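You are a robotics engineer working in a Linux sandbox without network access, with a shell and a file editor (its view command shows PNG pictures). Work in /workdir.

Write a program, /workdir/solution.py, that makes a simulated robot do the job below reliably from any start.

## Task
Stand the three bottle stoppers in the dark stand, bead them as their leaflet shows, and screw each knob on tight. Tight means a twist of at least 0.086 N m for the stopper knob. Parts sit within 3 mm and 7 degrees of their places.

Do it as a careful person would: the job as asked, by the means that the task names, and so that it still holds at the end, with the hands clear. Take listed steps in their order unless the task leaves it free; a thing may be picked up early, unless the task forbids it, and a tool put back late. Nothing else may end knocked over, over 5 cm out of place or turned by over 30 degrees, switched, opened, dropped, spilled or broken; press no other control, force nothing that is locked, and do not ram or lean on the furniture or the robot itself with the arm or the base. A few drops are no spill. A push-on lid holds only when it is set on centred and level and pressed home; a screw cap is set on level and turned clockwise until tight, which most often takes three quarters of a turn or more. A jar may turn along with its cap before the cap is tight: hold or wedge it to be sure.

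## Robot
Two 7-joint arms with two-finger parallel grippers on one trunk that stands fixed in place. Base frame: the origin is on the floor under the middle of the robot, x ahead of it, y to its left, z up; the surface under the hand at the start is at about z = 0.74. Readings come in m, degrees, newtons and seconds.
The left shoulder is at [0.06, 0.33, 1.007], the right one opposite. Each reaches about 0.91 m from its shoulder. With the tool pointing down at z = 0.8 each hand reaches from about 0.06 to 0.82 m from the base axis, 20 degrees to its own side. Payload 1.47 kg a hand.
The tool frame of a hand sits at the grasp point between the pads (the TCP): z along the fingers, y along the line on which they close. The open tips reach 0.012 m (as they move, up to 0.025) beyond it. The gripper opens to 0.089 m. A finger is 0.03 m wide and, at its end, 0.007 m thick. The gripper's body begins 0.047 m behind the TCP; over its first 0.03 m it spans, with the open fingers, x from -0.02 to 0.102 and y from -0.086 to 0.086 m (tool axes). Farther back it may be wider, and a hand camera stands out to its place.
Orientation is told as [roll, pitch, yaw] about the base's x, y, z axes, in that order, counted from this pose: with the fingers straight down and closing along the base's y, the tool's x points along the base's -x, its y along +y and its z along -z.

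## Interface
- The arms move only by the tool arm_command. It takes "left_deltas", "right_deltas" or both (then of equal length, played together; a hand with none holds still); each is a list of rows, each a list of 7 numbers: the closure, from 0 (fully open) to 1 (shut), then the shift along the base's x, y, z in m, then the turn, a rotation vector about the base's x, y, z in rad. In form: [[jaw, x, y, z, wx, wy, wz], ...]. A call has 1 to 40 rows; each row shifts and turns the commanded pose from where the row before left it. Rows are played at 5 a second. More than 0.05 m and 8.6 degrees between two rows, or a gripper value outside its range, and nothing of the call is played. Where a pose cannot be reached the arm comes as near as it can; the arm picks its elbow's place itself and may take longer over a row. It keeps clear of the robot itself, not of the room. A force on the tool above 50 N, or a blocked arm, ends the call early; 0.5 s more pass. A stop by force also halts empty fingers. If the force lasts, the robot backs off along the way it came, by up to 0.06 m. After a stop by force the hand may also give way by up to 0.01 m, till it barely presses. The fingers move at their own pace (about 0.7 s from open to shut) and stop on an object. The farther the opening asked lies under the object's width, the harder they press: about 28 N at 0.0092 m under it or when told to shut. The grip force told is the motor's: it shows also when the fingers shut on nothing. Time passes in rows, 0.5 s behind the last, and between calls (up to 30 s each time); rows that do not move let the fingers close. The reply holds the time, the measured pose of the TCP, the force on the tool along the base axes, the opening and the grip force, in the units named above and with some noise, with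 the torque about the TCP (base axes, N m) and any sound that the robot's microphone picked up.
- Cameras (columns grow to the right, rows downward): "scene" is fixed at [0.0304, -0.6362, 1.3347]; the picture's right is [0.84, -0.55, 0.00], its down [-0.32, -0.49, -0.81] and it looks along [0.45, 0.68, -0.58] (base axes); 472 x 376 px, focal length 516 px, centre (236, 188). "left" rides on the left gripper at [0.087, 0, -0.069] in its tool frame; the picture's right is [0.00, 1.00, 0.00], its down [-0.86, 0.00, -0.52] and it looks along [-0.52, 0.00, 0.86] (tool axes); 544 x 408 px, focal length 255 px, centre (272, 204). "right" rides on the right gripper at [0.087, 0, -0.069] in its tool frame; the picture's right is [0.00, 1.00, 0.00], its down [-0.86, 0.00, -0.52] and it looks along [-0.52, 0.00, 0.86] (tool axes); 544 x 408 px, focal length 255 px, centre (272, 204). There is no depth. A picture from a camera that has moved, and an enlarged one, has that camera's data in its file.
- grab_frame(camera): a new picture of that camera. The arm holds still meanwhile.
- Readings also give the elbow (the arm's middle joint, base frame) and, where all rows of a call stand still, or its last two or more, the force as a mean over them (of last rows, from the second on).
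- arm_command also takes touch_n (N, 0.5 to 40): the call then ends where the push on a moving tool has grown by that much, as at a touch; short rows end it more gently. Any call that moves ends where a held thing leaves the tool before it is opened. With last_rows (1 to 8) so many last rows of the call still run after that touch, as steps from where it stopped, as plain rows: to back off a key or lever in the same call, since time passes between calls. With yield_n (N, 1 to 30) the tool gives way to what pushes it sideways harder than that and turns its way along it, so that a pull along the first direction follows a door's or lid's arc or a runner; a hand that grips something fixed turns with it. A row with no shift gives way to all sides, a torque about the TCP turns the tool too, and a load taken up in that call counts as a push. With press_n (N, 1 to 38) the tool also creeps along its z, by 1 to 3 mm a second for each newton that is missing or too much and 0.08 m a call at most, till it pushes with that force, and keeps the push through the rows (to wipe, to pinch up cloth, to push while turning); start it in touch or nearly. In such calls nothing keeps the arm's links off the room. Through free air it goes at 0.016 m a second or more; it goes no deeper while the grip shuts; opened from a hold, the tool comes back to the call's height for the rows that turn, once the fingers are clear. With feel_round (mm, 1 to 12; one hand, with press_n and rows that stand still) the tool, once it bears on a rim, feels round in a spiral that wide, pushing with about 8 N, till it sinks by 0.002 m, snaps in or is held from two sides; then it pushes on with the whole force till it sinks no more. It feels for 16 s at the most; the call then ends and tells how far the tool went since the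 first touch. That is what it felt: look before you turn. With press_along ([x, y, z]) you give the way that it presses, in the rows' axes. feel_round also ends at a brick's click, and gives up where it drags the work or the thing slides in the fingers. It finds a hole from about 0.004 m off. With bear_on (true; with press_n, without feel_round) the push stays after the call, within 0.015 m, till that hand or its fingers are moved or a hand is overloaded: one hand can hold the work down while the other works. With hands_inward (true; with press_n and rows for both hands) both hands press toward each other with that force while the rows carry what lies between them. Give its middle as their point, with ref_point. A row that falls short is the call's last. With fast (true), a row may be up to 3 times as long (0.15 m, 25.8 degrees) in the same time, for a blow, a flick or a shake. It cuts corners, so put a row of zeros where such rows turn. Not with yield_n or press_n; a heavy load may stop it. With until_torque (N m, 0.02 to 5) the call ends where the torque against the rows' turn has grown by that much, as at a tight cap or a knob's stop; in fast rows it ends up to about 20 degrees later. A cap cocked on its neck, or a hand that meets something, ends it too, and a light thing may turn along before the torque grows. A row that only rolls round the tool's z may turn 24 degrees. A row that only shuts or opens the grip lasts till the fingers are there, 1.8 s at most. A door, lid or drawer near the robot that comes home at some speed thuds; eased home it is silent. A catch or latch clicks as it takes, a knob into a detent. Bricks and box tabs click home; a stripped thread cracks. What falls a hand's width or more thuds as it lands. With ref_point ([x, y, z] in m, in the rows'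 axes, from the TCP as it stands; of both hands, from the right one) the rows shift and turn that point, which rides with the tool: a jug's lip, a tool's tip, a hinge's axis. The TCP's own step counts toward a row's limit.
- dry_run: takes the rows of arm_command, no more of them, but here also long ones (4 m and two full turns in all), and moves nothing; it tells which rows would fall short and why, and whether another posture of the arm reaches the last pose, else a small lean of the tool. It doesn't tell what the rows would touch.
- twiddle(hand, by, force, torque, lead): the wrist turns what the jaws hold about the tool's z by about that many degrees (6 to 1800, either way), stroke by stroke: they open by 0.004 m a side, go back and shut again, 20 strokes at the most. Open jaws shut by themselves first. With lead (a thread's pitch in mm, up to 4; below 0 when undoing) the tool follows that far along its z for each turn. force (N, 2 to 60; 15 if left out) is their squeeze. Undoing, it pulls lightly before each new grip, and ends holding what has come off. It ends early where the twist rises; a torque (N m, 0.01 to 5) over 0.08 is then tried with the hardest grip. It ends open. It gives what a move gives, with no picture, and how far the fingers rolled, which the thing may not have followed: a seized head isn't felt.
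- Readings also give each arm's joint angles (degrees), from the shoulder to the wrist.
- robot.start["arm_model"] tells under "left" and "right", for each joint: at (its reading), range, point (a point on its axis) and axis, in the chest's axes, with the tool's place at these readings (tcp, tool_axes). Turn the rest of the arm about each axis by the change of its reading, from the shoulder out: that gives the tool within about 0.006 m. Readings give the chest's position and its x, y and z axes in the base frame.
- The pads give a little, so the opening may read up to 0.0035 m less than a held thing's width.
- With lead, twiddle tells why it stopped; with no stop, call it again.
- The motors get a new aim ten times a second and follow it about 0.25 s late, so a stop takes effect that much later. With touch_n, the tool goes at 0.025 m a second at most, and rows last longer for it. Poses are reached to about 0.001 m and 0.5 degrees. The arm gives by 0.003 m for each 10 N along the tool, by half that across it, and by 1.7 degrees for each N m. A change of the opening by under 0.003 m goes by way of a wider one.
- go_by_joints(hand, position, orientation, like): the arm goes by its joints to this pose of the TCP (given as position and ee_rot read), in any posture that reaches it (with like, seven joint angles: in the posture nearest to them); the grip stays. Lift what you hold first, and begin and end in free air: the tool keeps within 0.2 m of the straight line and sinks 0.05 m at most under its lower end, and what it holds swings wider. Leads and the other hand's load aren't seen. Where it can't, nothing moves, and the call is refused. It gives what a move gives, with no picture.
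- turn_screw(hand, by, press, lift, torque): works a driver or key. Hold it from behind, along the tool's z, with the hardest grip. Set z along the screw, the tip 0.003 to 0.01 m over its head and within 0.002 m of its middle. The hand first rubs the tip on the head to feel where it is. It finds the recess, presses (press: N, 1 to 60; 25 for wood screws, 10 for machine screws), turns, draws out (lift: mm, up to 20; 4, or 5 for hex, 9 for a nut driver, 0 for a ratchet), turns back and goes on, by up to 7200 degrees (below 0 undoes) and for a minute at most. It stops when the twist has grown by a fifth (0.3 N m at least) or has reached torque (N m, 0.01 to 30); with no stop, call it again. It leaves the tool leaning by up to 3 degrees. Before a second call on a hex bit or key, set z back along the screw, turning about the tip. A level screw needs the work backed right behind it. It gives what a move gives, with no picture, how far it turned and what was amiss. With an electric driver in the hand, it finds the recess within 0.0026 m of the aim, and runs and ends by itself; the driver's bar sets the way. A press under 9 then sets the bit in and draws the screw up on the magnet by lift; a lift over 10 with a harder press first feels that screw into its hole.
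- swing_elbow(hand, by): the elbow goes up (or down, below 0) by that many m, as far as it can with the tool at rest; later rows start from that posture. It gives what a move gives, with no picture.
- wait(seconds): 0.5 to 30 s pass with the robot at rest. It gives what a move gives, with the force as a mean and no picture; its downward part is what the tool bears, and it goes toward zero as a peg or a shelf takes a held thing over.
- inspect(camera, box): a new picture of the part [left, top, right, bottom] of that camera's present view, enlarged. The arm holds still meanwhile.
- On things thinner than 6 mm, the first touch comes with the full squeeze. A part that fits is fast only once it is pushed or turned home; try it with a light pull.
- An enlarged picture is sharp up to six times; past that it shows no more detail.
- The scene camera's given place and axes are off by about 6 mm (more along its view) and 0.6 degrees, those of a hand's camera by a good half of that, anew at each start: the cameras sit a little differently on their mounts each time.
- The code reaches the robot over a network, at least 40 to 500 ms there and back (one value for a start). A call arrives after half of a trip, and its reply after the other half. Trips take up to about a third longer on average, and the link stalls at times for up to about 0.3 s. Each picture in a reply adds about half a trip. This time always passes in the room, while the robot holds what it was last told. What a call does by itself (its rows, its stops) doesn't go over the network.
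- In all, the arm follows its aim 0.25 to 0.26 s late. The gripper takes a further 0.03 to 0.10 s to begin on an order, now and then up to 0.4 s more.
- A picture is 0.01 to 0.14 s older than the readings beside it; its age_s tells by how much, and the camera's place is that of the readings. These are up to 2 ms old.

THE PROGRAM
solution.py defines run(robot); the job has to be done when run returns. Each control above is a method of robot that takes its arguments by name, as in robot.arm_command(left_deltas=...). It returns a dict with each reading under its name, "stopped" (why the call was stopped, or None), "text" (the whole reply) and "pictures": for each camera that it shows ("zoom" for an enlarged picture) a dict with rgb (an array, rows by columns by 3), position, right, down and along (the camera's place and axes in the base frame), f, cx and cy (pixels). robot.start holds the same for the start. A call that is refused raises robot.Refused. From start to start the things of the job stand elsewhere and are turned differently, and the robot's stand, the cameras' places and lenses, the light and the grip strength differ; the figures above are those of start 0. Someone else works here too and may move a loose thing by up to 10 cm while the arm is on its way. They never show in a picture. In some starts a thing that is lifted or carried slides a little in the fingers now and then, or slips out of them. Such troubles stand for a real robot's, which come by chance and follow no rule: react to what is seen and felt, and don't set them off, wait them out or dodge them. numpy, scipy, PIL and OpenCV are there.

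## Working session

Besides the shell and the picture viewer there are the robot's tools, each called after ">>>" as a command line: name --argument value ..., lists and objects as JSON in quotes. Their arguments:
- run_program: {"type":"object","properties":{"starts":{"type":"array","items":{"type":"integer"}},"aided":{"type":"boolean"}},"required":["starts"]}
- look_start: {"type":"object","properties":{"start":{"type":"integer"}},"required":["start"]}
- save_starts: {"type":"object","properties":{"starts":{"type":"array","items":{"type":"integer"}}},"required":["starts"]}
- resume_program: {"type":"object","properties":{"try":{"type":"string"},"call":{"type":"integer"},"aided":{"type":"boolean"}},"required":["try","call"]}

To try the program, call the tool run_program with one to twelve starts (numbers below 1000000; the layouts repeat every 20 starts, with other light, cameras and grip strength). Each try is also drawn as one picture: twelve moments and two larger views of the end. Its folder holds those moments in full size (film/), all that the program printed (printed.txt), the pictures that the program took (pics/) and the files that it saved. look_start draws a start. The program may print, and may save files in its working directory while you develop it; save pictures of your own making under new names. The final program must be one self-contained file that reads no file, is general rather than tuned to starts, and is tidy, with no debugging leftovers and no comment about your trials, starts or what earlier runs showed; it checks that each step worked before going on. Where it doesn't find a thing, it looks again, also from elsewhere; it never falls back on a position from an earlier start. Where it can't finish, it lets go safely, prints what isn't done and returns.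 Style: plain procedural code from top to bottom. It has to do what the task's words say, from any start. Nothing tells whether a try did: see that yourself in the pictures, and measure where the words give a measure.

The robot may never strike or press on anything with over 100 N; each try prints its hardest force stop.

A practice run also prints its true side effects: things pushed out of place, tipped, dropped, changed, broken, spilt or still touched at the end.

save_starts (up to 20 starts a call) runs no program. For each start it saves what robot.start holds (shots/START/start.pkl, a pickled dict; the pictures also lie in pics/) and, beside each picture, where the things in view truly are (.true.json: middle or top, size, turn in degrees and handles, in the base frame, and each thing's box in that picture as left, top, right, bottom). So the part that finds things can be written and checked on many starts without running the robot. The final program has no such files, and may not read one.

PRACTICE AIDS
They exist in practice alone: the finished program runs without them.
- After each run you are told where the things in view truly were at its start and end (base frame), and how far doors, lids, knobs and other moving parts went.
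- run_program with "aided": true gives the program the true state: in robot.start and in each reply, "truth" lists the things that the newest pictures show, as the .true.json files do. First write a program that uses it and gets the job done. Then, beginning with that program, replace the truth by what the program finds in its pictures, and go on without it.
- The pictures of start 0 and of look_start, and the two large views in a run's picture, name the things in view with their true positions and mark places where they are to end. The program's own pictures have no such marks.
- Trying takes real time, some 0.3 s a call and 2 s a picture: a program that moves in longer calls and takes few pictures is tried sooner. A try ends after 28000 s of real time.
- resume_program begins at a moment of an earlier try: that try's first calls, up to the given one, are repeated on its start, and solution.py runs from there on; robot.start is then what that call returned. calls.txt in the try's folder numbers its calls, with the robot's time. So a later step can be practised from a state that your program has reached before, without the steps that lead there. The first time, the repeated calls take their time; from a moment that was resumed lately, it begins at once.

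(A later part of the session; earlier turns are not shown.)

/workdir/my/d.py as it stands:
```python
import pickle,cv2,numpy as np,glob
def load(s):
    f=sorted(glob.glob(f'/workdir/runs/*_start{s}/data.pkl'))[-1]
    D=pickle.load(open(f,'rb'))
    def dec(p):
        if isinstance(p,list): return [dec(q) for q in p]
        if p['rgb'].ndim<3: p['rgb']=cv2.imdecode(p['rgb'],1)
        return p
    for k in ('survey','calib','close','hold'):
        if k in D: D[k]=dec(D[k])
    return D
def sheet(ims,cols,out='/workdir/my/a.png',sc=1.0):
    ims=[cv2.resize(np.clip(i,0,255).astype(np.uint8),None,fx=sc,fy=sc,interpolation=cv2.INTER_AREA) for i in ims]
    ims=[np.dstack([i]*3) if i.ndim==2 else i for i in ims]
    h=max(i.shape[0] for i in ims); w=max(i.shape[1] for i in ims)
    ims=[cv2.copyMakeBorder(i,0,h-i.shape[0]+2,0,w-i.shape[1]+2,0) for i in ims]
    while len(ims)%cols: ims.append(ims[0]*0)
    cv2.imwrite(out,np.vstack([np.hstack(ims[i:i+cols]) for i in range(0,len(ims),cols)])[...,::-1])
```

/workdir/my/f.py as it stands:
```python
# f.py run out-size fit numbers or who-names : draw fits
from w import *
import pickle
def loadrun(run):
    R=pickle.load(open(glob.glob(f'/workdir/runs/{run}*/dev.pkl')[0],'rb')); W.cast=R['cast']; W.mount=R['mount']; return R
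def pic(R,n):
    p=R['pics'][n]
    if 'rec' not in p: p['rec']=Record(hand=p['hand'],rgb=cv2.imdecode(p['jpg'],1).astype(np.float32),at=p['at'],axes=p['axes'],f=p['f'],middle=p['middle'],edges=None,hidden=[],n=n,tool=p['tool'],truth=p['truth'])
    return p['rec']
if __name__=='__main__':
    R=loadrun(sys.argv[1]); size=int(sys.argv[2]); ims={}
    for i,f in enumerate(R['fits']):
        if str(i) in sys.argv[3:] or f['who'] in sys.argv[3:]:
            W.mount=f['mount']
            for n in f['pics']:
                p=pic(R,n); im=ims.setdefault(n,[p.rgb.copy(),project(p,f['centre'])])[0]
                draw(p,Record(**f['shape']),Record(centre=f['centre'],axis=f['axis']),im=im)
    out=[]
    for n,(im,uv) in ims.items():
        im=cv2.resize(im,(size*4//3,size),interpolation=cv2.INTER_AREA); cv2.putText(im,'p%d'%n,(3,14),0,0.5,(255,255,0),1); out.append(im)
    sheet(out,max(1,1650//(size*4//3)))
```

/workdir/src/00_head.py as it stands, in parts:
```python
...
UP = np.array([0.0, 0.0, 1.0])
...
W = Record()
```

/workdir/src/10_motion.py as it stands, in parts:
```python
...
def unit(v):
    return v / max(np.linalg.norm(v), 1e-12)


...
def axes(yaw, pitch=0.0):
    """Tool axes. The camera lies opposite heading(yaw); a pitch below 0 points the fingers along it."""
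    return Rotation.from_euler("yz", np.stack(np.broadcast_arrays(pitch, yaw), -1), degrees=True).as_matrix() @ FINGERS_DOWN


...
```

```bash
cd /workdir; for r in 161 163 164; do echo "--- $r"; awk '/== green/{p=1} p' runs/032_start$r/log.txt | grep -v "find_tip\|refit_held\|pressed" | sed 's/ off \[.*//; s/^\(.\{0,12\}survey\).*holder \(\[[^]]*\]\)/\1 \2/' | cut -c1-215 | head -${N:-48}; done
```

```text
--- 161
 594.1 == green bead on stopper 3 MB 334 real 845
 600.9   fit#72 rest_pose green p79 0.90 moved [0. 0. 0.] lean 0 err [-0.4  0.6  0.4]
 609.5   at fetch right [ 429. -330.  798.] yaw -60 pitch 0 cost 6.4
 610.4   fit#73 grip green p80 0.62 moved [ 0.2 -0.3  0. ] lean 0 err [-0.2  0.3  0. ]
 628.4   at over_rod right [421. -72. 852.] yaw -89 pitch 0 cost 14.4
 633.8 !!  green bead on stopper 3 INJECT on top ['over_rod']
 665.4 survey [510. -51.] wh0.81(225,63) go0.80(520,-228) wh0.70(292,-320) go0.69(313,-32) kn0.68(334,-318) wh0.66(500,222) bl0.66(314,-136) kn0.62(228,-1) or0.59(530,-179) kn0.57(419,222) go0.52(270,2) re0.47(401,-
 703.7   fit#74 on_rod green p91 -0.06 moved [ 3.6 -3.6 -0. ] lean 0 err [ 5.2 -0.6  5. ]
 710.2   fit#76 rest_pose green p93 0.84 moved [-0.  0. -0.] lean 0 err [-0.2 -0.1  0.3]
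 716.7 !!  green bead on stopper 3 no clear pose is in reach ['fetch', 'go_to_best', 'go_to_best']
 747.5 survey [511. -52.] wh0.81(226,63) go0.79(520,-228) go0.77(313,-32) wh0.69(499,222) kn0.66(333,-318) bl0.64(314,-136) kn0.63(228,-2) wh0.63(291,-319) or0.60(531,-179) kn0.51(419,222) go0.44(628,188) re0.44(401
 787.2   fit#77 on_rod green p104 -0.09 moved [ 0.1  3.9 -3. ] lean 0 err [1.7 6.9 2. ]
 793.4   fit#79 rest_pose green p106 0.77 moved [ 0. -0. -0.] lean 0 err [-0.3 -0.2  0.1]
 799.1 !!  green bead on stopper 3 no clear pose is in reach ['fetch', 'go_to_best', 'go_to_best']
 833.2 survey [510. -51.] wh0.85(226,63) go0.79(520,-228) go0.76(313,-32) wh0.76(500,222) wh0.70(292,-319) kn0.67(333,-319) bl0.65(314,-136) kn0.62(419,221) kn0.59(228,-2) re0.58(401,-142) or0.58(531,-179) go0.43(62
 868.5   at look right [ 418. -104.  920.] yaw -200 pitch -30 cost 9.0
 871.6   at look right [437. -61. 920.] yaw -130 pitch -15 cost 10.5
 871.6   fit#80 on_rod green p117 -0.06 moved [-0.8 -1.8 -1.9] lean 0 err [0.8 1.2 3.1]
 879.7   fit#82 rest_pose green p119 0.77 moved [-0. -0.  0.] lean 0 err [-0.2 -0.2 -0.3]
 885.5 !!  green bead on stopper 3 no clear pose is in reach ['fetch', 'go_to_best', 'go_to_best']
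 918.2 survey [509. -51.] go0.79(520,-228) wh0.79(225,63) wh0.78(499,222) go0.72(313,-32) kn0.71(333,-319) wh0.68(291,-319) bl0.68(314,-136) re0.61(401,-142) kn0.59(229,-1) or0.58(530,-179) go0.50(628,188) kn0.48(42
 957.0   at look right [ 419. -106.  920.] yaw -204 pitch -30 cost 9.8
 957.0   fit#83 on_rod green p130 -0.02 moved [-3.3 -0.8 -4. ] lean 0 err [-0.7  1.2  1. ]
 969.6   fit#85 rest_pose green p132 0.90 moved [ 0. -0.  0.] lean 0 err [-1.1  1.3  0.6]
 975.3 !!  green bead on stopper 3 no clear pose is in reach ['fetch', 'go_to_best', 'go_to_best']
 975.3 == blue bead on stopper 1 MB 359 real 1446
 981.5   fit#87 rest_pose blue p134 0.70 moved [ 0. -0. -0.] lean 0 err [-1.7  1.7  0.3]
 990.4   at fetch left [ 314. -136.  800.] yaw 229 pitch 0 cost 5.7
 991.2   fit#88 grip blue p135 0.52 moved [-0.3 -0.2  0. ] lean 0 err [-2.   1.6  0. ]
1009.0   at over_rod left [528. -73. 853.] yaw 229 pitch 0 cost 0.0
1014.4 !!  blue bead on stopper 1 INJECT on top ['over_rod']
1046.3 survey [507. -51.] wh0.81(225,63) go0.80(520,-228) go0.78(313,-32) wh0.75(500,222) wh0.69(292,-319) re0.67(401,-143) kn0.66(333,-319) kn0.62(228,-1) or0.58(531,-179) kn0.56(419,222) go0.45(628,188) go0.44(270
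1085.0   fit#89 on_rod blue p146 0.03 moved [-0.1 -2.1 -4.8] lean 0 err [ 1.4 -0.1  4.2]
1091.2   fit#91 rest_pose blue p148 0.64 moved [ 0.  0. -0.] lean 1 err [-1.7  1.6  0.2]
1101.8   at fetch left [526. -73. 852.] yaw 70 pitch 0 cost 5.7
1102.7   fit#92 grip blue p149 0.37 moved [0.3 0.2 0. ] lean 0 err [-1.4  1.8  0. ]
1120.2   at over_rod left [408.  17. 914.] yaw 19 pitch 0 cost 0.0
1143.4   fit#95 on_rod blue p153 0.27 moved [ 0.2  0.4 -0.6] lean 0 err [-1.8  1.4 -0.6]
1143.4 == orange bead on stopper 2 MB 365 real 1647
1155.7   fit#97 rest_pose orange p155 0.64 moved [0. 0. 0.] lean 0 err [-0.9  0.8  0.5]
1163.6   at fetch right [ 532. -179.  803.] yaw -130 pitch 0 cost 5.7
1164.4   fit#98 grip orange p156 0.55 moved [-0.1 -0.1  0. ] lean 0 err [-1.   0.7  0. ]
1181.1   at over_rod right [407. -41. 916.] yaw -169 pitch 0 cost 0.0
1183.2 !!  orange bead on stopper 2 INJECT bead drop ['over_rod']
1214.4 survey [511. -51.] wh0.82(226,63) go0.80(520,-229) go0.70(313,-31) wh0.70(291,-319) kn0.68(333,-319) wh0.66(500,222) kn0.62(229,-1) re0.58(401,-142) kn0.49(422,218) go0.48(270,2) go0.45(628,188) or0.43(450,-7
1252.4   fit#99 on_rod orange p167 -0.01 moved [ 4.3 -2.8  2.5] lean 0
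1258.8   fit#101 rest_pose orange p169 0.30 moved [-0. -0.  0.] lean 29 err [-0.9  0.3 -0. ]
1267.2   at look right [486.  20. 920.] yaw -109 pitch -15 cost 9.0
--- 163
1141.2 == green bead on stopper 3 MB 362 real 1668
1146.7   fit#78 rest_pose green p153 0.70 moved [ 0. -0.  0.] lean 40 err [ 0.8  1.1 -1.3]
1157.3   fit#80 rest_pose green p155 0.61 moved [ 0.  0. -0.] lean 41 err [ 1.   0.9 -0.5]
1168.4   at fetch right [ 340. -111.  804.] yaw -85 pitch 20 cost 22.6
1169.2   fit#81 grip green p156 0.72 moved [-0.4 -0.3  0. ] lean 41 err [ 0.6  0.6 -0.3]
1186.8   at set_down right [330. -60. 797.] yaw -179 pitch 60 cost 2.1
1203.7   REFUSED go_by_joints {'hand': 'right', 'position': [0.33, -0.42, 1.1], 'orientation': [0, 0, 180], 'like': [-20, -35, 0, 125, 0, 90, 0]} it found no way there; nothing moved [5.0, -38.8, -15.1, 127.2, -9.6,
1209.6   fit#83 rest_pose green p158 1.05 moved [ 0.  0. -0.] lean 0 err [ 0.4  0.5 -0.3]
1217.6   at fetch right [340. -61. 798.] yaw -179 pitch 0 cost 6.4
1218.5   fit#84 grip green p159 0.78 moved [0.3 0.  0. ] lean 0 err [0.7 0.5 0. ]
1229.1 !!  green bead on stopper 3 no clear pose is in reach ['over_rod', 'go_to_best', 'go_to_best']
1233.6   REFUSED go_by_joints {'hand': 'right', 'position': [0.33, -0.42, 1.1], 'orientation': [0, 0, 180], 'like': [-20, -35, 0, 125, 0, 90, 0]} it found no way there; nothing moved [5.0, -38.8, -15.1, 127.2, -9.6,
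1246.5   REFUSED go_by_joints {'hand': 'right', 'position': [0.33, -0.42, 1.1], 'orientation': [0, 0, 180], 'like': [-20, -35, 0, 125, 0, 90, 0]} it found no way there; nothing moved [5.0, -38.8, -15.1, 127.2, -9.6,
1259.9 survey [616. -27.] go0.83(545,81) go0.81(398,110) wh0.80(555,-182) wh0.79(653,267) wh0.68(595,188) go0.63(509,184) wh0.63(548,19) bl0.62(612,135) kn0.62(655,-167) go0.61(414,-271) kn0.58(673,143) re0.55(393,-
1289.5   REFUSED go_by_joints {'hand': 'right', 'position': [0.33, -0.42, 1.1], 'orientation': [0, 0, 180], 'like': [-20, -35, 0, 125, 0, 90, 0]} it found no way there; nothing moved [4.8, -39.0, -15.1, 127.3, -9.4,
1302.3   REFUSED go_by_joints {'hand': 'right', 'position': [0.33, -0.42, 1.1], 'orientation': [0, 0, 180], 'like': [-20, -35, 0, 125, 0, 90, 0]} it found no way there; nothing moved [4.8, -38.9, -15.1, 127.3, -9.3,
1315.2 survey [616. -27.] go0.84(544,81) wh0.81(555,-181) wh0.78(653,267) go0.73(399,110) wh0.72(595,188) wh0.64(548,18) go0.64(415,-272) bl0.62(612,135) or0.57(339,-224) kn0.56(654,-166) re0.55(393,-59) go0.55(509,
1346.5   REFUSED go_by_joints {'hand': 'right', 'position': [0.33, -0.42, 1.1], 'orientation': [0, 0, 180], 'like': [-20, -35, 0, 125, 0, 90, 0]} it found no way there; nothing moved [5.6, -39.1, -15.4, 127.4, -9.9,
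1359.5   REFUSED go_by_joints {'hand': 'right', 'position': [0.33, -0.42, 1.1], 'orientation': [0, 0, 180], 'like': [-20, -35, 0, 125, 0, 90, 0]} it found no way there; nothing moved [5.6, -39.1, -15.5, 127.4, -9.9,
1372.3 survey [616. -27.] wh0.84(653,267) go0.80(545,81) wh0.80(555,-182) go0.75(398,110) go0.74(415,-272) wh0.70(595,187) wh0.66(548,18) kn0.66(655,-167) go0.62(509,184) bl0.61(612,135) kn0.59(674,142) re0.57(393,-
1410.5   REFUSED go_by_joints {'hand': 'right', 'position': [0.33, -0.42, 1.1], 'orientation': [0, 0, 180], 'like': [-20, -35, 0, 125, 0, 90, 0]} it found no way there; nothing moved [5.0, -39.0, -15.1, 127.4, -9.5,
1420.6   REFUSED go_by_joints {'hand': 'right', 'position': [0.33, -0.42, 1.1], 'orientation': [0, 0, 180], 'like': [-20, -35, 0, 125, 0, 90, 0]} it found no way there; nothing moved [5.0, -39.0, -15.1, 127.4, -9.5,
1433.8 survey [616. -27.] go0.87(545,82) go0.82(398,111) wh0.73(654,267) wh0.68(595,188) wh0.67(547,17) bl0.64(613,135) kn0.64(674,143) go0.55(510,184) re0.50(394,-59) wh0.40(656,-164) wh0.36(346,392) kn0.16(528,-79
1433.8 == blue bead on stopper 1 MB 379 real 2148
1464.5   REFUSED go_by_joints {'hand': 'right', 'position': [0.33, -0.42, 1.1], 'orientation': [0, 0, 180], 'like': [-20, -35, 0, 125, 0, 90, 0]} it found no way there; nothing moved [5.0, -39.0, -15.4, 127.4, -9.4,
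1470.3   fit#86 rest_pose blue p193 0.65 moved [-0.  -0.  -0.1] lean 1 err [ 1.3 -0.2 -0.3]
1478.7   at fetch left [613. 135. 800.] yaw 210 pitch 0 cost 5.7
1479.7   fit#87 grip blue p194 0.47 moved [0.  0.3 0. ] lean 0 err [1.3 0.  0. ]
1498.5   at over_rod left [608. -55. 853.] yaw 130 pitch 0 cost 11.0
1503.8 !!  blue bead on stopper 1 INJECT on top ['over_rod']
1510.5   REFUSED go_by_joints {'hand': 'right', 'position': [0.33, -0.42, 1.1], 'orientation': [0, 0, 180], 'like': [-20, -35, 0, 125, 0, 90, 0]} it found no way there; nothing moved [4.0, -38.8, -14.4, 127.4, -9.2,
1523.0   REFUSED go_by_joints {'hand': 'right', 'position': [0.33, -0.42, 1.1], 'orientation': [0, 0, 180], 'like': [-20, -35, 0, 125, 0, 90, 0]} it found no way there; nothing moved [4.0, -38.8, -14.4, 127.4, -9.2,
1536.2 survey [615. -27.] go0.86(545,82) wh0.78(653,267) go0.78(399,111) wh0.78(555,-182) go0.69(409,-275) go0.67(509,185) wh0.66(594,188) kn0.63(674,143) kn0.56(676,-216) re0.46(393,-57) wh0.39(548,18) wh0.37(654,-
1568.5   REFUSED go_by_joints {'hand': 'right', 'position': [0.33, -0.42, 1.1], 'orientation': [0, 0, 180], 'like': [-20, -35, 0, 125, 0, 90, 0]} it found no way there; nothing moved [5.0, -38.9, -15.3, 127.2, -9.4,
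1581.8   REFUSED go_by_joints {'hand': 'right', 'position': [0.33, -0.42, 1.1], 'orientation': [0, 0, 180], 'like': [-20, -35, 0, 125, 0, 90, 0]} it found no way there; nothing moved [5.0, -38.8, -15.3, 127.2, -9.3,
1595.4 survey [615. -27.] go0.86(545,82) go0.83(399,111) wh0.83(653,267) wh0.71(595,188) go0.69(410,-275) wh0.67(553,-186) go0.65(509,185) kn0.61(674,143) kn0.61(671,-232) wh0.60(548,18) kn0.54(611,-210) re0.43(394,
1631.4   REFUSED go_by_joints {'hand': 'right', 'position': [0.33, -0.42, 1.1], 'orientation': [0, 0, 180], 'like': [-20, -35, 0, 125, 0, 90, 0]} it found no way there; nothing moved [4.9, -38.9, -15.3, 127.3, -9.4,
1643.6   REFUSED go_by_joints {'hand': 'right', 'position': [0.33, -0.42, 1.1], 'orientation': [0, 0, 180], 'like': [-20, -35, 0, 125, 0, 90, 0]} it found no way there; nothing moved [4.9, -38.9, -15.3, 127.3, -9.4,
1656.7 survey [615. -27.] go0.85(545,82) go0.82(399,111) wh0.80(653,267) wh0.71(594,187) go0.70(509,184) wh0.70(555,-182) go0.68(408,-274) wh0.63(548,19) kn0.56(673,142) re0.53(395,-57) kn0.38(506,-83) wh0.37(260,-3
1685.4   REFUSED go_by_joints {'hand': 'right', 'position': [0.33, -0.42, 1.1], 'orientation': [0, 0, 180], 'like': [-20, -35, 0, 125, 0, 90, 0]} it found no way there; nothing moved [5.0, -39.0, -15.0, 127.3, -9.6,
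1698.2   REFUSED go_by_joints {'hand': 'right', 'position': [0.33, -0.42, 1.1], 'orientation': [0, 0, 180], 'like': [-20, -35, 0, 125, 0, 90, 0]} it found no way there; nothing moved [5.0, -38.9, -15.0, 127.3, -9.6,
1711.0 survey [616. -27.] go0.87(545,82) wh0.84(654,267) go0.78(399,111) wh0.76(555,-182) wh0.73(595,188) go0.64(409,-276) go0.64(509,184) wh0.63(548,19) kn0.60(674,143) kn0.59(507,-82) re0.52(394,-56) kn0.36(399,-2
1711.0 == orange bead on stopper 2 MB 391 real 2649
1742.5   REFUSED go_by_joints {'hand': 'right', 'position': [0.33, -0.42, 1.1], 'orientation': [0, 0, 180], 'like': [-20, -35, 0, 125, 0, 90, 0]} it found no way there; nothing moved [5.1, -39.1, -15.3, 127.5, -9.6,
1745.3   stop go_to_best {} row 8 (right hand): z 0.7653 F [-1.4, -0.7, 2.9]
1745.3 !!  orange bead on stopper 2 stopped in row 8 (right hand): the force on the tool passed its limit at 50 N (the readings are from after the stop); the commanded pose is now the measured one ['fetch', 'examine
1750.5   REFUSED go_by_joints {'hand': 'right', 'position': [0.33, -0.42, 1.1], 'orientation': [0, 0, 180], 'like': [-20, -35, 0, 125, 0, 90, 0]} it found no way there; nothing moved [5.1, -39.1, -15.3, 127.5, -9.6,
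1763.6   REFUSED go_by_joints {'hand': 'right', 'position': [0.33, -0.42, 1.1], 'orientation': [0, 0, 180], 'like': [-20, -35, 0, 125, 0, 90, 0]} it found no way there; nothing moved [5.1, -39.1, -15.3, 127.5, -9.6,
--- 164
 806.8 == green bead on stopper 3 MB 338 real 1152
 820.4   fit#76 rest_pose green p99 0.74 moved [0. 0. 0.] lean 2 err [-0.5  1.   0.4]
 833.0   at fetch right [308.  28. 798.] yaw -40 pitch 0 cost 6.4
 834.0   fit#77 grip green p100 0.66 moved [-0.1 -1.2  0. ] lean 0 err [-0.6 -0.2  0. ]
 845.7 !!  green bead on stopper 3 no clear pose is in reach ['over_rod', 'go_to_best', 'go_to_best']
 882.0 survey [497.  66.] kn0.63(585,149) wh0.63(465,-123) bl0.61(524,-93) wh0.57(506,201) wh0.55(221,-103) kn0.53(293,-21) or0.53(568,-209) go0.49(415,218) wh0.48(434,183) go0.44(412,-101) go0.42(256,247) re0.40(23
 913.4   at set_down right [280.  45. 797.] yaw -255 pitch 0 cost 2.2
 923.1   stop set_down {'touch_n': 2} row 11 (right hand) z 0.7660 F [0.3, 1.0, 0.7]
 948.0   fit#78 on_rod green p111 -0.05 moved [5.4 1.8 4.2] lean 0 err [5.8 1.8 9.2]
 955.5   fit#80 rest_pose green p113 0.58 moved [-0.  0. -0.] lean 1 err [-1.1  0.7 -0.5]
 963.6   at fetch right [279.  46. 798.] yaw -239 pitch 0 cost 6.4
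 964.5   fit#81 grip green p114 0.83 moved [1.2 0.7 0. ] lean 0 err [0.1 1.4 0. ]
 985.3   at over_rod right [380. -22. 911.] yaw -139 pitch 0 cost 0.1
1014.5   fit#84 on_rod green p118 0.54 moved [ 0.7 -0.4  0. ] lean 0 err [-0.   0.6  0. ]
1014.5 == blue bead on stopper 1 MB 349 real 1435
1021.1   fit#86 rest_pose blue p120 0.48 moved [0. 0. 0.] lean 4 err [ 0.2  0.4 -0.6]
1032.4   at fetch right [528. -91. 800.] yaw -130 pitch 0 cost 7.7
1033.4   fit#87 grip blue p121 0.45 moved [-0.9 -0.   0. ] lean 0 err [-0.7  0.4  0. ]
1052.2   at over_rod right [484.  94. 853.] yaw -130 pitch 0 cost 0.0
1058.2 !!  blue bead on stopper 1 INJECT on top ['over_rod']
1093.2 survey [498.  65.] wh0.64(465,-123) kn0.63(585,149) wh0.57(507,200) wh0.56(220,-103) or0.55(568,-210) kn0.55(293,-21) wh0.51(434,183) go0.50(256,247) go0.47(415,218) go0.43(412,-102) re0.41(234,-65) wh0.34(24
1136.2   fit#88 on_rod blue p132 -0.05 moved [ 1.   5.7 -1.5] lean 0 err [2.5 6.6 7.5]
1143.3   fit#90 rest_pose blue p134 0.43 moved [-0. -0.  0.] lean 2 err [-1.   1.7 -1. ]
1153.3   at fetch left [481.  93. 852.] yaw 79 pitch 0 cost 5.7
1154.3   fit#91 grip blue p135 0.34 moved [ 0.2 -0.3  0. ] lean 0 err [-0.8  1.4  0. ]
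1170.6   at over_rod left [378.  94. 913.] yaw 169 pitch 0 cost 0.0
1200.1   fit#94 on_rod blue p139 0.28 moved [ 0.5 -0.4  0.1] lean 0 err [-1.   1.8  0.1]
1200.1 == orange bead on stopper 2 MB 358 real 1649
1214.5   fit#96 rest_pose orange p141 0.55 moved [-0.   0.   0.2] lean 0 err [-0.2  0.9  0.4]
1223.1   at fetch right [ 568. -210.  803.] yaw -79 pitch 0 cost 5.7
1224.1   fit#97 grip orange p142 0.45 moved [-0.8 -1.1  0. ] lean 0 err [-1.  -0.2  0. ]
1243.0   at over_rod right [380.  36. 916.] yaw -39 pitch 0 cost 0.1
1245.3 !!  orange bead on stopper 2 INJECT bead drop ['over_rod']
1280.7 survey [498.  66.] kn0.64(585,149) wh0.61(465,-123) wh0.59(506,201) wh0.56(221,-103) kn0.52(293,-22) go0.47(415,219) wh0.47(434,183) go0.47(412,-102) go0.46(256,247) re0.40(233,-65) or0.36(428,43) wh0.33(245,
1314.3   fit#98 on_rod orange p153 -0.03 moved [ 1.3  2.9 -1.2] lean 0 err [ 3.3  2.9 10.8]
1321.2   fit#100 rest_pose orange p155 0.33 moved [ 0.1 -0.2  0.3] lean 38 err [-1.1  1.7 -0.3]
1332.2   fit#102 rest_pose orange p157 0.31 moved [ 0. -0.  0.] lean 99 err [-0.9  1.7 -0.3]
1343.5   at fetch left [440.  45. 802.] yaw 189 pitch -20 cost 22.6
1344.5   fit#103 grip orange p158 0.12 moved [-0.6 -0.   0. ] lean 99 err [-1.5  1.7 -0.3]
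1344.5 !!  orange bead on stopper 2 the orange is not where it should be ['fetch', 'grip', 'grip', 'locate']
1379.3 survey [498.  66.] wh0.62(465,-123) kn0.60(585,150) go0.59(415,218) kn0.56(508,201) wh0.56(434,184) wh0.55(221,-103) go0.53(412,-102) kn0.52(293,-21) go0.46(256,247) re0.39(233,-65) or0.36(428,42) wh0.34(245,
1419.0   fit#104 on_rod orange p169 -0.06 moved [ 2.6  0.5 -0.2] lean 0 err [ 4.6 -0.5 11.8]
1426.7   fit#106 rest_pose orange p171 0.32 moved [-0. -0. -0.] lean 23 err [-1.1  1.6 -0. ]
1435.9   at look left [531.  60. 920.] yaw 189 pitch -15 cost 12.0
1435.9   fit#108 rest_pose orange p173 0.33 moved [0. 0. 0.] lean 99 err [-0.9  1.6  0. ]
1446.2   at fetch left [440.  45. 802.] yaw 188 pitch -10 cost 21.2
1447.1   fit#109 grip orange p174 0.36 moved [-0.6  0.2  0. ] lean 99 err [-1.5  1.8 -0.3]
1462.3   at set_down left [239.  78. 801.] yaw 164 pitch 65 cost 3.0
```

```bash
cd /workdir/my; cat > n9.py <<'E'
from f import *
out=[]
for r,n in ((162,53),(163,80),(165,42),(167,50),(169,56),(160,34)):
    R=loadrun('032_start%d'%r); im=pic(R,n).rgb.copy(); im=255*(im/255)**0.75; cv2.putText(im,str(r),(3,18),0,0.6,(255,255,0),1); out.append(im)
sheet(out,3)
E
python n9.py
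```

```text
(no output)
```

View /workdir/my/a.png

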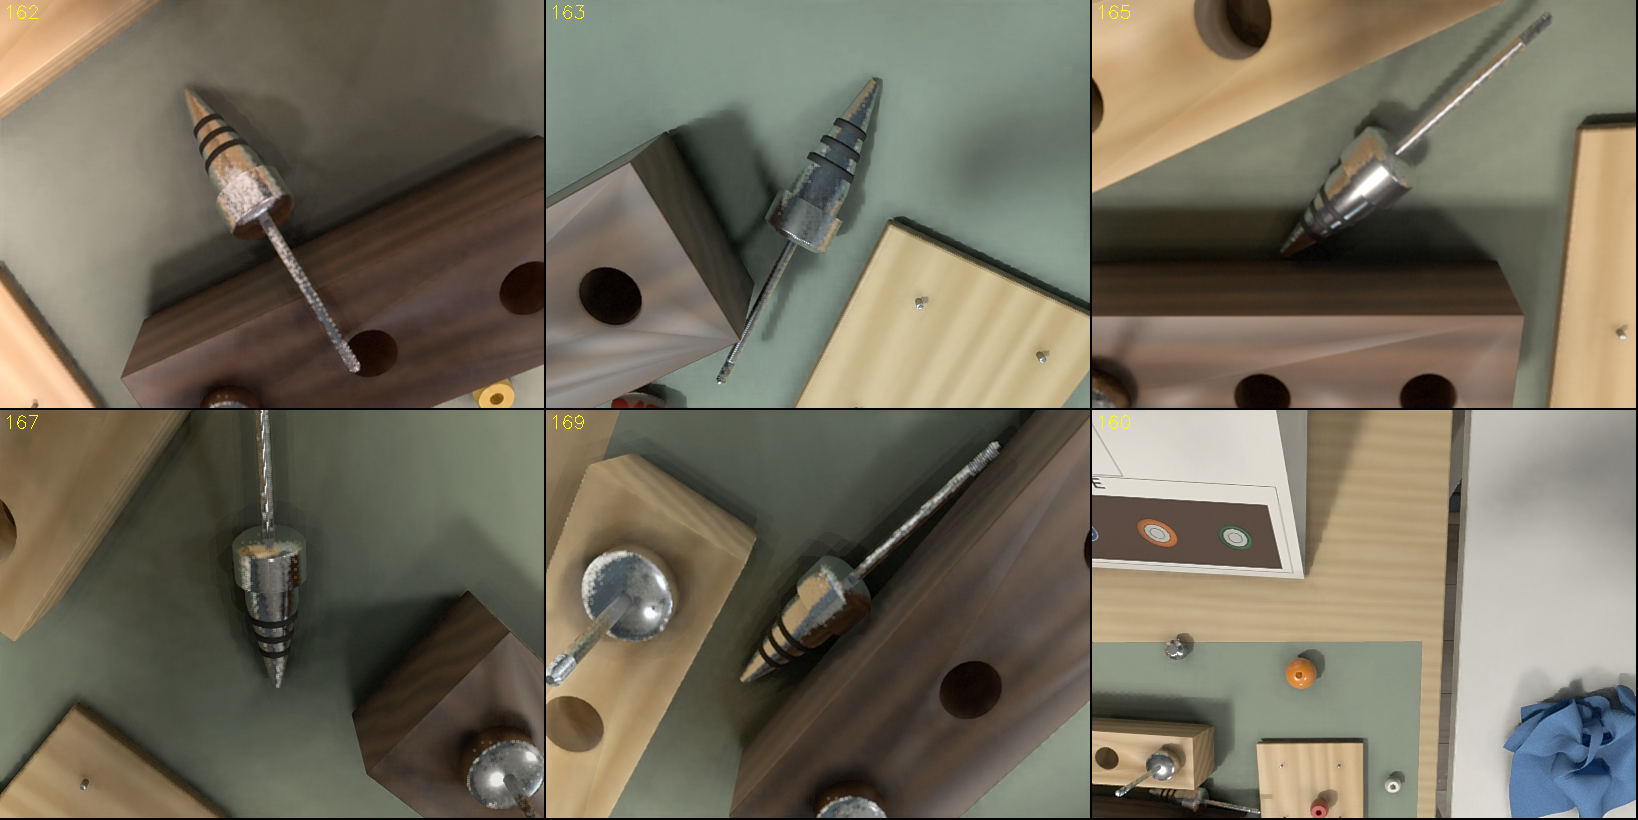

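```bash
cd /workdir; grep "REFUSED" runs/032_start163/log.txt | sed 's/.*nothing moved//' | cut -c1-200 | sed -n '1,4p;10,12p;20,24p'; grep "at set_down\|at fetch right" runs/032_start163/log.txt | cut -c1-170; awk '$1>1700' runs/032_start163/log.txt | grep -v "survey\|REFUSED" | cut -c1-260 | head -20; head -c 600 runs/032_start163/calls.txt; grep -c . runs/032_start163/calls.txt; grep -c REFUSED runs/02[4-9]*/log.txt | grep -v ":0"
```

```text
 [5.0, -38.8, -15.1, 127.2, -9.6, 90.8, -6.9] [75.7, -33.8, -58.9, 106.3, 151.5, -92.5, -159.7] [-0.0827, 0.3547, 1.2673] [0.0677, -0.4764, 1.2637]
 [5.0, -38.8, -15.1, 127.2, -9.6, 90.8, -6.9] [80.3, -38.1, -58.8, 106.6, 148.2, -94.8, -155.2] [-0.0827, 0.3547, 1.2673] [0.0749, -0.4969, 1.2546]
 [5.0, -38.8, -15.1, 127.2, -9.6, 90.8, -6.9] [79.4, -38.9, -59.0, 106.9, 147.7, -94.8, -156.3] [-0.0827, 0.3547, 1.2673] [0.0732, -0.4967, 1.2511]
 [4.8, -39.0, -15.1, 127.3, -9.4, 90.6, -7.3] [79.4, -39.0, -58.9, 106.9, 147.7, -94.9, -156.1] [-0.0847, 0.3564, 1.2667] [0.0737, -0.4994, 1.2522]
 [5.0, -39.0, -15.4, 127.4, -9.4, 90.6, -7.4] [100.2, -59.3, -82.0, 122.3, 120.4, -79.8, -17.4] [-0.082, 0.3558, 1.2667] [0.1542, -0.5653, 1.1625]
 [4.0, -38.8, -14.4, 127.4, -9.2, 90.5, -7.5] [100.2, -59.2, -82.0, 122.3, 120.4, -79.8, -17.5] [-0.0833, 0.3513, 1.2677] [0.1542, -0.5653, 1.1625]
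 [4.0, -38.8, -14.4, 127.4, -9.2, 90.5, -7.5] [99.6, -57.9, -81.9, 122.7, 121.3, -78.6, -18.1] [-0.0833, 0.3513, 1.2677] [0.1498, -0.5599, 1.1658]
 [5.1, -39.1, -15.3, 127.5, -9.6, 90.5, -7.1] [81.1, -39.0, -58.5, 106.9, 147.5, -94.8, -153.8] [-0.0838, 0.357, 1.2663] [0.0797, -0.4987, 1.2504]
 [5.1, -39.1, -15.3, 127.5, -9.6, 90.5, -7.1] [72.0, -29.4, -60.1, 105.7, 154.8, -90.1, -164.7] [-0.0838, 0.357, 1.2663] [0.0643, -0.4599, 1.2713]
 [5.1, -39.2, -15.2, 127.5, -9.6, 90.6, -7.0] [71.9, -29.5, -60.1, 105.7, 154.8, -90.1, -164.6] [-0.0844, 0.3574, 1.2675] [0.0643, -0.4599, 1.2713]
 [5.1, -39.2, -15.2, 127.5, -9.6, 90.5, -7.0] [77.9, -39.5, -59.2, 107.0, 146.6, -94.7, -157.6] [-0.0844, 0.3574, 1.2675] [0.0674, -0.501, 1.2503]
 [4.9, -39.0, -15.1, 127.4, -9.5, 90.5, -7.1] [78.0, -39.6, -59.2, 107.0, 146.6, -94.7, -157.5] [-0.0813, 0.357, 1.2677] [0.0676, -0.5017, 1.2512]
1168.4   at fetch right [ 340. -111.  804.] yaw -85 pitch 20 cost 22.6 off [-2.8 -1.8  0.3] J [  31   -6    3  158   44   25 -100]
1186.8   at set_down right [330. -60. 797.] yaw -179 pitch 60 cost 2.1 off [-0.3  0.3 -0. ] J [ 63  41  20 148  78 -74   4]
1217.6   at fetch right [340. -61. 798.] yaw -179 pitch 0 cost 6.4 off [0.7 0.  0.5] J [ 175  -47 -111  117  126  -57  -88]
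2176.1   at set_down right [340. -60. 796.] yaw -210 pitch 0 cost 3.0 off [-1.6  2.1 -0.3] J [ 175  -48 -110  117  124  -58  -55]
2238.7   at fetch right [398. -69. 802.] yaw -251 pitch -20 cost 28.1 off [-1.8  1.2 -0.1] J [-70 -59  92 135  84  81  47]
2260.7   at set_down right [335. 135. 796.] yaw -180 pitch 65 cost 3.0 off [-2.5 -0.3  0.7] J [-60 -43 135 120 -65  40 142]
2296.4   at fetch right [356. 136. 801.] yaw -179 pitch -10 cost 7.2 off [ 1.7  0.9 -0.2] J [-86 -44 131  98  44  65  28]
1711.0 == orange bead on stopper 2 MB 391 real 2649
1745.3   stop go_to_best {} row 8 (right hand): z 0.7653 F [-1.4, -0.7, 2.9]
1745.3 !!  orange bead on stopper 2 stopped in row 8 (right hand): the force on the tool passed its limit at 50 N (the readings are from after the stop); the commanded pose is now the measured one ['fetch', 'examine', 'look', 'go_to_best', 'go_to_best', 'go']
1952.7 == red bead on stopper 3 MB 398 real 3085
1993.7   stop go_to_best {} row 10 (right hand) z 0.7977 F [0.8, -0.2, 1.7]
1993.7 !!  red bead on stopper 3 stopped in row 10 (right hand): the force on the tool passed its limit at 55 N (the readings are from after the stop); the commanded pose is now the measured one ['fetch', 'examine', 'look', 'go_to_best', 'go_to_best', 'go']
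2176.1   at set_down right [340. -60. 796.] yaw -210 pitch 0 cost 3.0 off [-1.6  2.1 -0.3] J [ 175  -48 -110  117  124  -58  -55]
2185.0   stop set_down {'touch_n': 2} row 10 (right hand) z 0.7652 F [-1.1, -0.8, -0.3]
2209.0   at look right [582. -61. 920.] yaw -20 pitch -15 cost 9.0 off [-0.9 -0.4 -0.1] J [ -11   26   49  103  -39   56 -105]
2210.7   fit#88 on_rod red p285 -0.06 moved [-3.5  0.9 -0.8] lean 0
2216.7   fit#90 rest_pose red p287 0.49 moved [0. 0. 0.] lean 93 err [ 0.7  0.1 -1.6]
2228.7   at look right [459. -83. 920.] yaw -200 pitch -30 cost 9.7 off [-1.6  0.3 -0.5] J [-102  -47  103   96   53  106   12]
2228.7   fit#92 rest_pose red p289 0.49 moved [ 0. -0. -0.] lean 93 err [ 0.3  0.2 -0.7]
2238.7   at fetch right [398. -69. 802.] yaw -251 pitch -20 cost 28.1 off [-1.8  1.2 -0.1] J [-70 -59  92 135  84  81  47]
2239.6   fit#93 grip red p290 0.65 moved [0.1 0.  0. ] lean 93 err [ 0.4  0.2 -0.8]
2260.7   at set_down right [335. 135. 796.] yaw -180 pitch 65 cost 3.0 off [-2.5 -0.3  0.7] J [-60 -43 135 120 -65  40 142]
2269.7   stop set_down {'touch_n': 2} row 11 (right hand) z 0.7656 F [-0.1, 0.1, 0.3]
2289.1   fit#95 rest_pose red p292 0.76 moved [0. 0. 0.] lean 1 err [ 0.2  0.4 -0.2]
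2296.4   at fetch right [356. 136. 801.] yaw -179 pitch -10 cost 7.2 off [ 1.7  0.9 -0.2] J [-86 -44 131  98  44  65  28]
2297.3   fit#96 grip red p293 0.68 moved [0.3 0.3 0. ] lean 0 err [0.4 0.7 0. ]
1 3.6 s go_by_joints
2 6.9 s go_by_joints
3 9.1 s arm_command
4 9.2 s inspect
5 11.5 s arm_command
6 11.6 s inspect
7 13.6 s arm_command
8 13.7 s inspect
9 16.0 s arm_command
10 16.2 s inspect
11 19.1 s arm_command
12 20.2 s go_by_joints
13 22.0 s arm_command
14 22.2 s inspect
15 24.5 s arm_command
16 24.7 s inspect
17 26.8 s arm_command
18 26.9 s inspect
19 29.2 s arm_command
20 29.4 s inspect
21 32.1 s arm_command
22 33.2 s go_by_joints
23 56.2 s dry_run
24 60.2 s arm_command
25 60.4 s inspect
26 60.6 s dry_run
27 63.7 s arm_command
28 63.8 s inspect
29 64.1 s dry_run
30 68.1 s arm_command
31399
```

View /workdir/runs/032_start163/film.png

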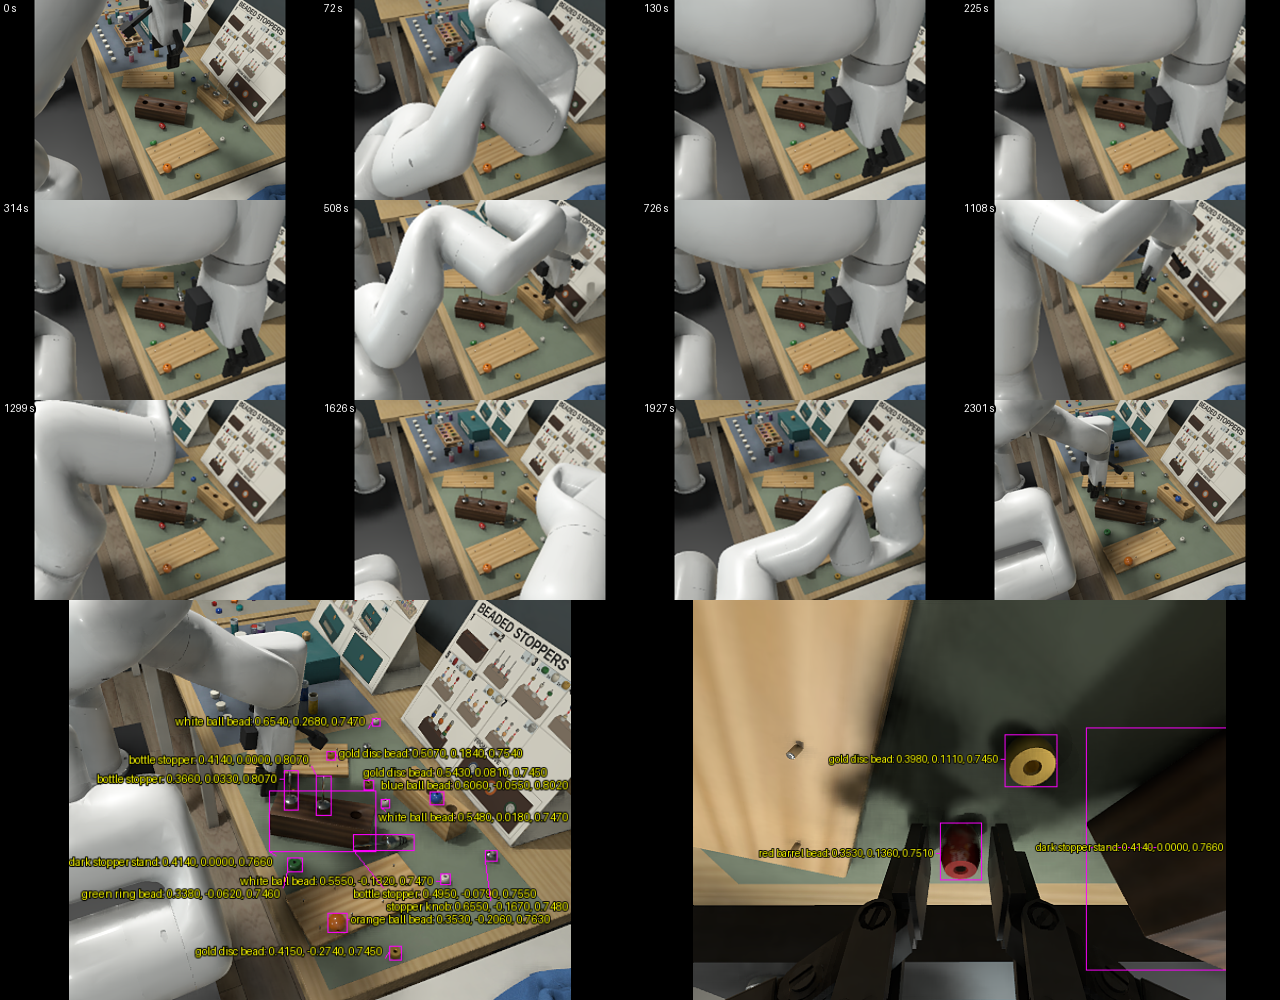

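```bash
cd /workdir/my; cat > n10.py <<'E'
from w import *
import re
W.shoulder={'left':np.array([0.06,0.33,1.007]),'right':np.array([0.06,-0.33,1.007])}
rows=[]
for f in sorted(glob.glob('/workdir/runs/0[23]*/log.txt')):
    for l in open(f):
        m=re.search(r'at (\w+) (left|right) \[(.*?)\] yaw (\S+) pitch (\S+).*J \[(.*)\]',l)
        if m:
            who,hand=m[1],m[2]; place=np.array(m[3].split(),float)/1000; yaw,pitch=float(m[4]),float(m[5]); J=np.array(m[6].split(),float)
            z=axes(yaw,pitch)[:,2]; wrist=place-0.247*z; v=wrist-W.shoulder[hand]; d=np.linalg.norm(v)
            out=z@unit(v)
            g=np.arccos(np.clip((d*d+0.35**2-0.298**2)/(2*d*0.35),-1,1)); u=unit(v); dn=unit(-UP+(UP@u)*u)
            fore=np.cos(g)*u+np.sin(g)*dn; below=np.cos(g)*dn-np.sin(g)*u
            rows.append((f[14:26],who,hand,pitch,d,out,np.degrees(np.arccos(z@fore)),np.degrees(np.arcsin(z@below)),J))
print(len(rows))
hi=[r for r in rows if r[3]>=30 and not (r[0]=='032_start163' and r[8][5]<0 and r[1]!='set_down')]
print(len(hi))
for r in sorted(hi,key=lambda r:r[8][5])[:45]: print(r[0],r[1][:8],r[2][0],'p%d d%.2f out %.2f ang %d below %d'%r[3:8],r[8].astype(int))
print([ (r[0],r[1],r[3],r[8]) for r in rows if r[3]<30 and r[8][5]<20 and r[0]!='032_start163'])
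E
python n10.py; python - <<'E'
import pickle,glob
s=pickle.load(open(glob.glob('/workdir/shots/*/start.pkl')[0],'rb')); print(s['arm_model']['right'])
E
```

```text
1634
30
024_start143 set_down r p65 d0.34 out 0.05 ang 68 below 13 [ 65  48  19 134  93 -79   1]
032_start163 set_down r p60 d0.29 out 0.34 ang 57 below -1 [ 63  41  20 148  78 -74   4]
022_start123 fetch r p50 d0.28 out 0.41 ang 44 below 0 [-34 -54  97 164 -28 -11 105]
032_start164 fetch r p60 d0.25 out 0.03 ang 63 below 15 [  66  -45  -94  172   43   21 -141]
032_start164 draw_sto r p42 d0.33 out 0.40 ang 33 below 8 [  32    3   -3  146   96   25 -128]
020_start103 fetch r p30 d0.31 out 0.06 ang 42 below 27 [  68   -8  -40  158   56   28 -119]
027_start177 fetch r p60 d0.38 out -0.08 ang 69 below 24 [  79  -66 -110  148  -11   29 -100]
022_start123 fetch r p30 d0.31 out 0.05 ang 43 below 28 [  50   -6  -21  158   59   30 -121]
024_start143 set_down l p65 d0.36 out 0.46 ang 58 below -8 [ -48  -38  122  139 -101   30  169]
027_start163 fetch r p60 d0.42 out -0.06 ang 71 below 24 [ 121  -58 -111  140   10   30 -113]
020_start103 fetch r p70 d0.44 out -0.12 ang 79 below 21 [ 113  -81 -112  136  -15   36 -100]
020_start103 fetch r p70 d0.44 out -0.12 ang 79 below 21 [ 113  -80 -113  136  -14   36 -101]
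020_start103 fetch r p70 d0.43 out -0.12 ang 79 below 21 [-69  87  68 136 -24  38 -93]
024_start148 fetch l p60 d0.55 out 0.50 ang 49 below 7 [ 62  44 -16  97 -86  38 133]
032_start163 set_down r p65 d0.48 out 0.19 ang 66 below 10 [-60 -43 135 120 -65  40 142]
032_start161 set_down r p65 d0.35 out -0.18 ang 74 below 27 [-31 -43 113 152 -33  41 139]
032_start164 draw_sto r p58 d0.35 out 0.31 ang 54 below 4 [ -24   13   38  143   93   44 -148]
032_start163 draw_sto l p59 d0.53 out -0.17 ang 81 below 32 [ 126  -58 -115  115    9   47 -108]
032_start164 draw_sto l p48 d0.21 out -0.08 ang 57 below 25 [ 83 -26  14 176 -62  50 140]
020_start109 set_down r p65 d0.32 out 0.95 ang 48 below -43 [ -91  -24  139  144  161   52 -158]
028_start185 fetch l p60 d0.21 out 0.24 ang 59 below 1 [ 25  -5  48 170 -96  54 166]
032_start164 set_down l p65 d0.22 out 0.27 ang 64 below -2 [ 48   2  44 170 -99  64 170]
032_start161 draw_sto r p58 d0.37 out -0.05 ang 68 below 23 [   4   10  -10  143   73   65 -149]
022_start123 set_down r p30 d0.46 out -0.24 ang 67 below 53 [-32  28  58 126 -55  68 151]
032_start161 draw_sto r p59 d0.45 out -0.17 ang 76 below 31 [   2   21   -4  129   64   70 -149]
027_start173 look r p30 d0.57 out -0.46 ang 94 below 64 [-59 -49 103 100  19  77 100]
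028_start183 set_down l p65 d0.36 out 0.47 ang 57 below -9 [  21   34   55  143 -119   80  151]
027_start169 fetch r p60 d0.48 out 0.06 ang 69 below 20 [ 34  38  43 120 -90  84 149]
020_start103 set_down r p70 d0.48 out 0.24 ang 68 below 4 [  38   46  -45  121  110   91 -149]
027_start165 look r p30 d0.31 out -0.67 ang 83 below 67 [ -5 -87  65 154  37  92  76]
[('032_start161', 'fetch', 20.0, array([  5., -12.,  44., 164.,  68.,  14., -78.])), ('032_start161', 'fetch', -20.0, array([  21.,  -17.,    8.,  172.,  -41.,    6., -123.]))]
{'at': [63.63, -30.89, -24.93, 120.08, -12.52, 88.45, -137.77], 'range': [[-175.0, 175.0], [-116.0, 118.0], [-175.0, 175.0], [-3.0, 181.0], [-175.0, 175.0], [-95.0, 178.0], [-175.0, 175.0]], 'point': [[0.06, -0.33, 0.0], [0.06, -0.33, 0.0], [-0.0068, -0.4648, 0.2514], [0.0312, -0.438, 0.2759], [0.2975, -0.2189, 0.3422], [0.2975, -0.2189, 0.3422], [0.3538, -0.1679, 0.2452]], 'axis': [[0.0, 0.0, 1.0], [-0.8959, 0.4442, 0.0], [-0.228, -0.46, 0.8582], [-0.6518, 0.7269, 0.2164], [0.7402, 0.6718, -0.0272], [-0.6721, 0.7405, -0.0003], [0.0001, -0.0003, -1.0]], 'slides': [False, False, False, False, False, False, False], 'tcp': [0.3538, -0.1679, 0.0954], 'tool_axes': [[-1.0, 0.0, -0.0001], [0.0, 1.0, -0.0003], [0.0001, -0.0003, -1.0]]}
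```

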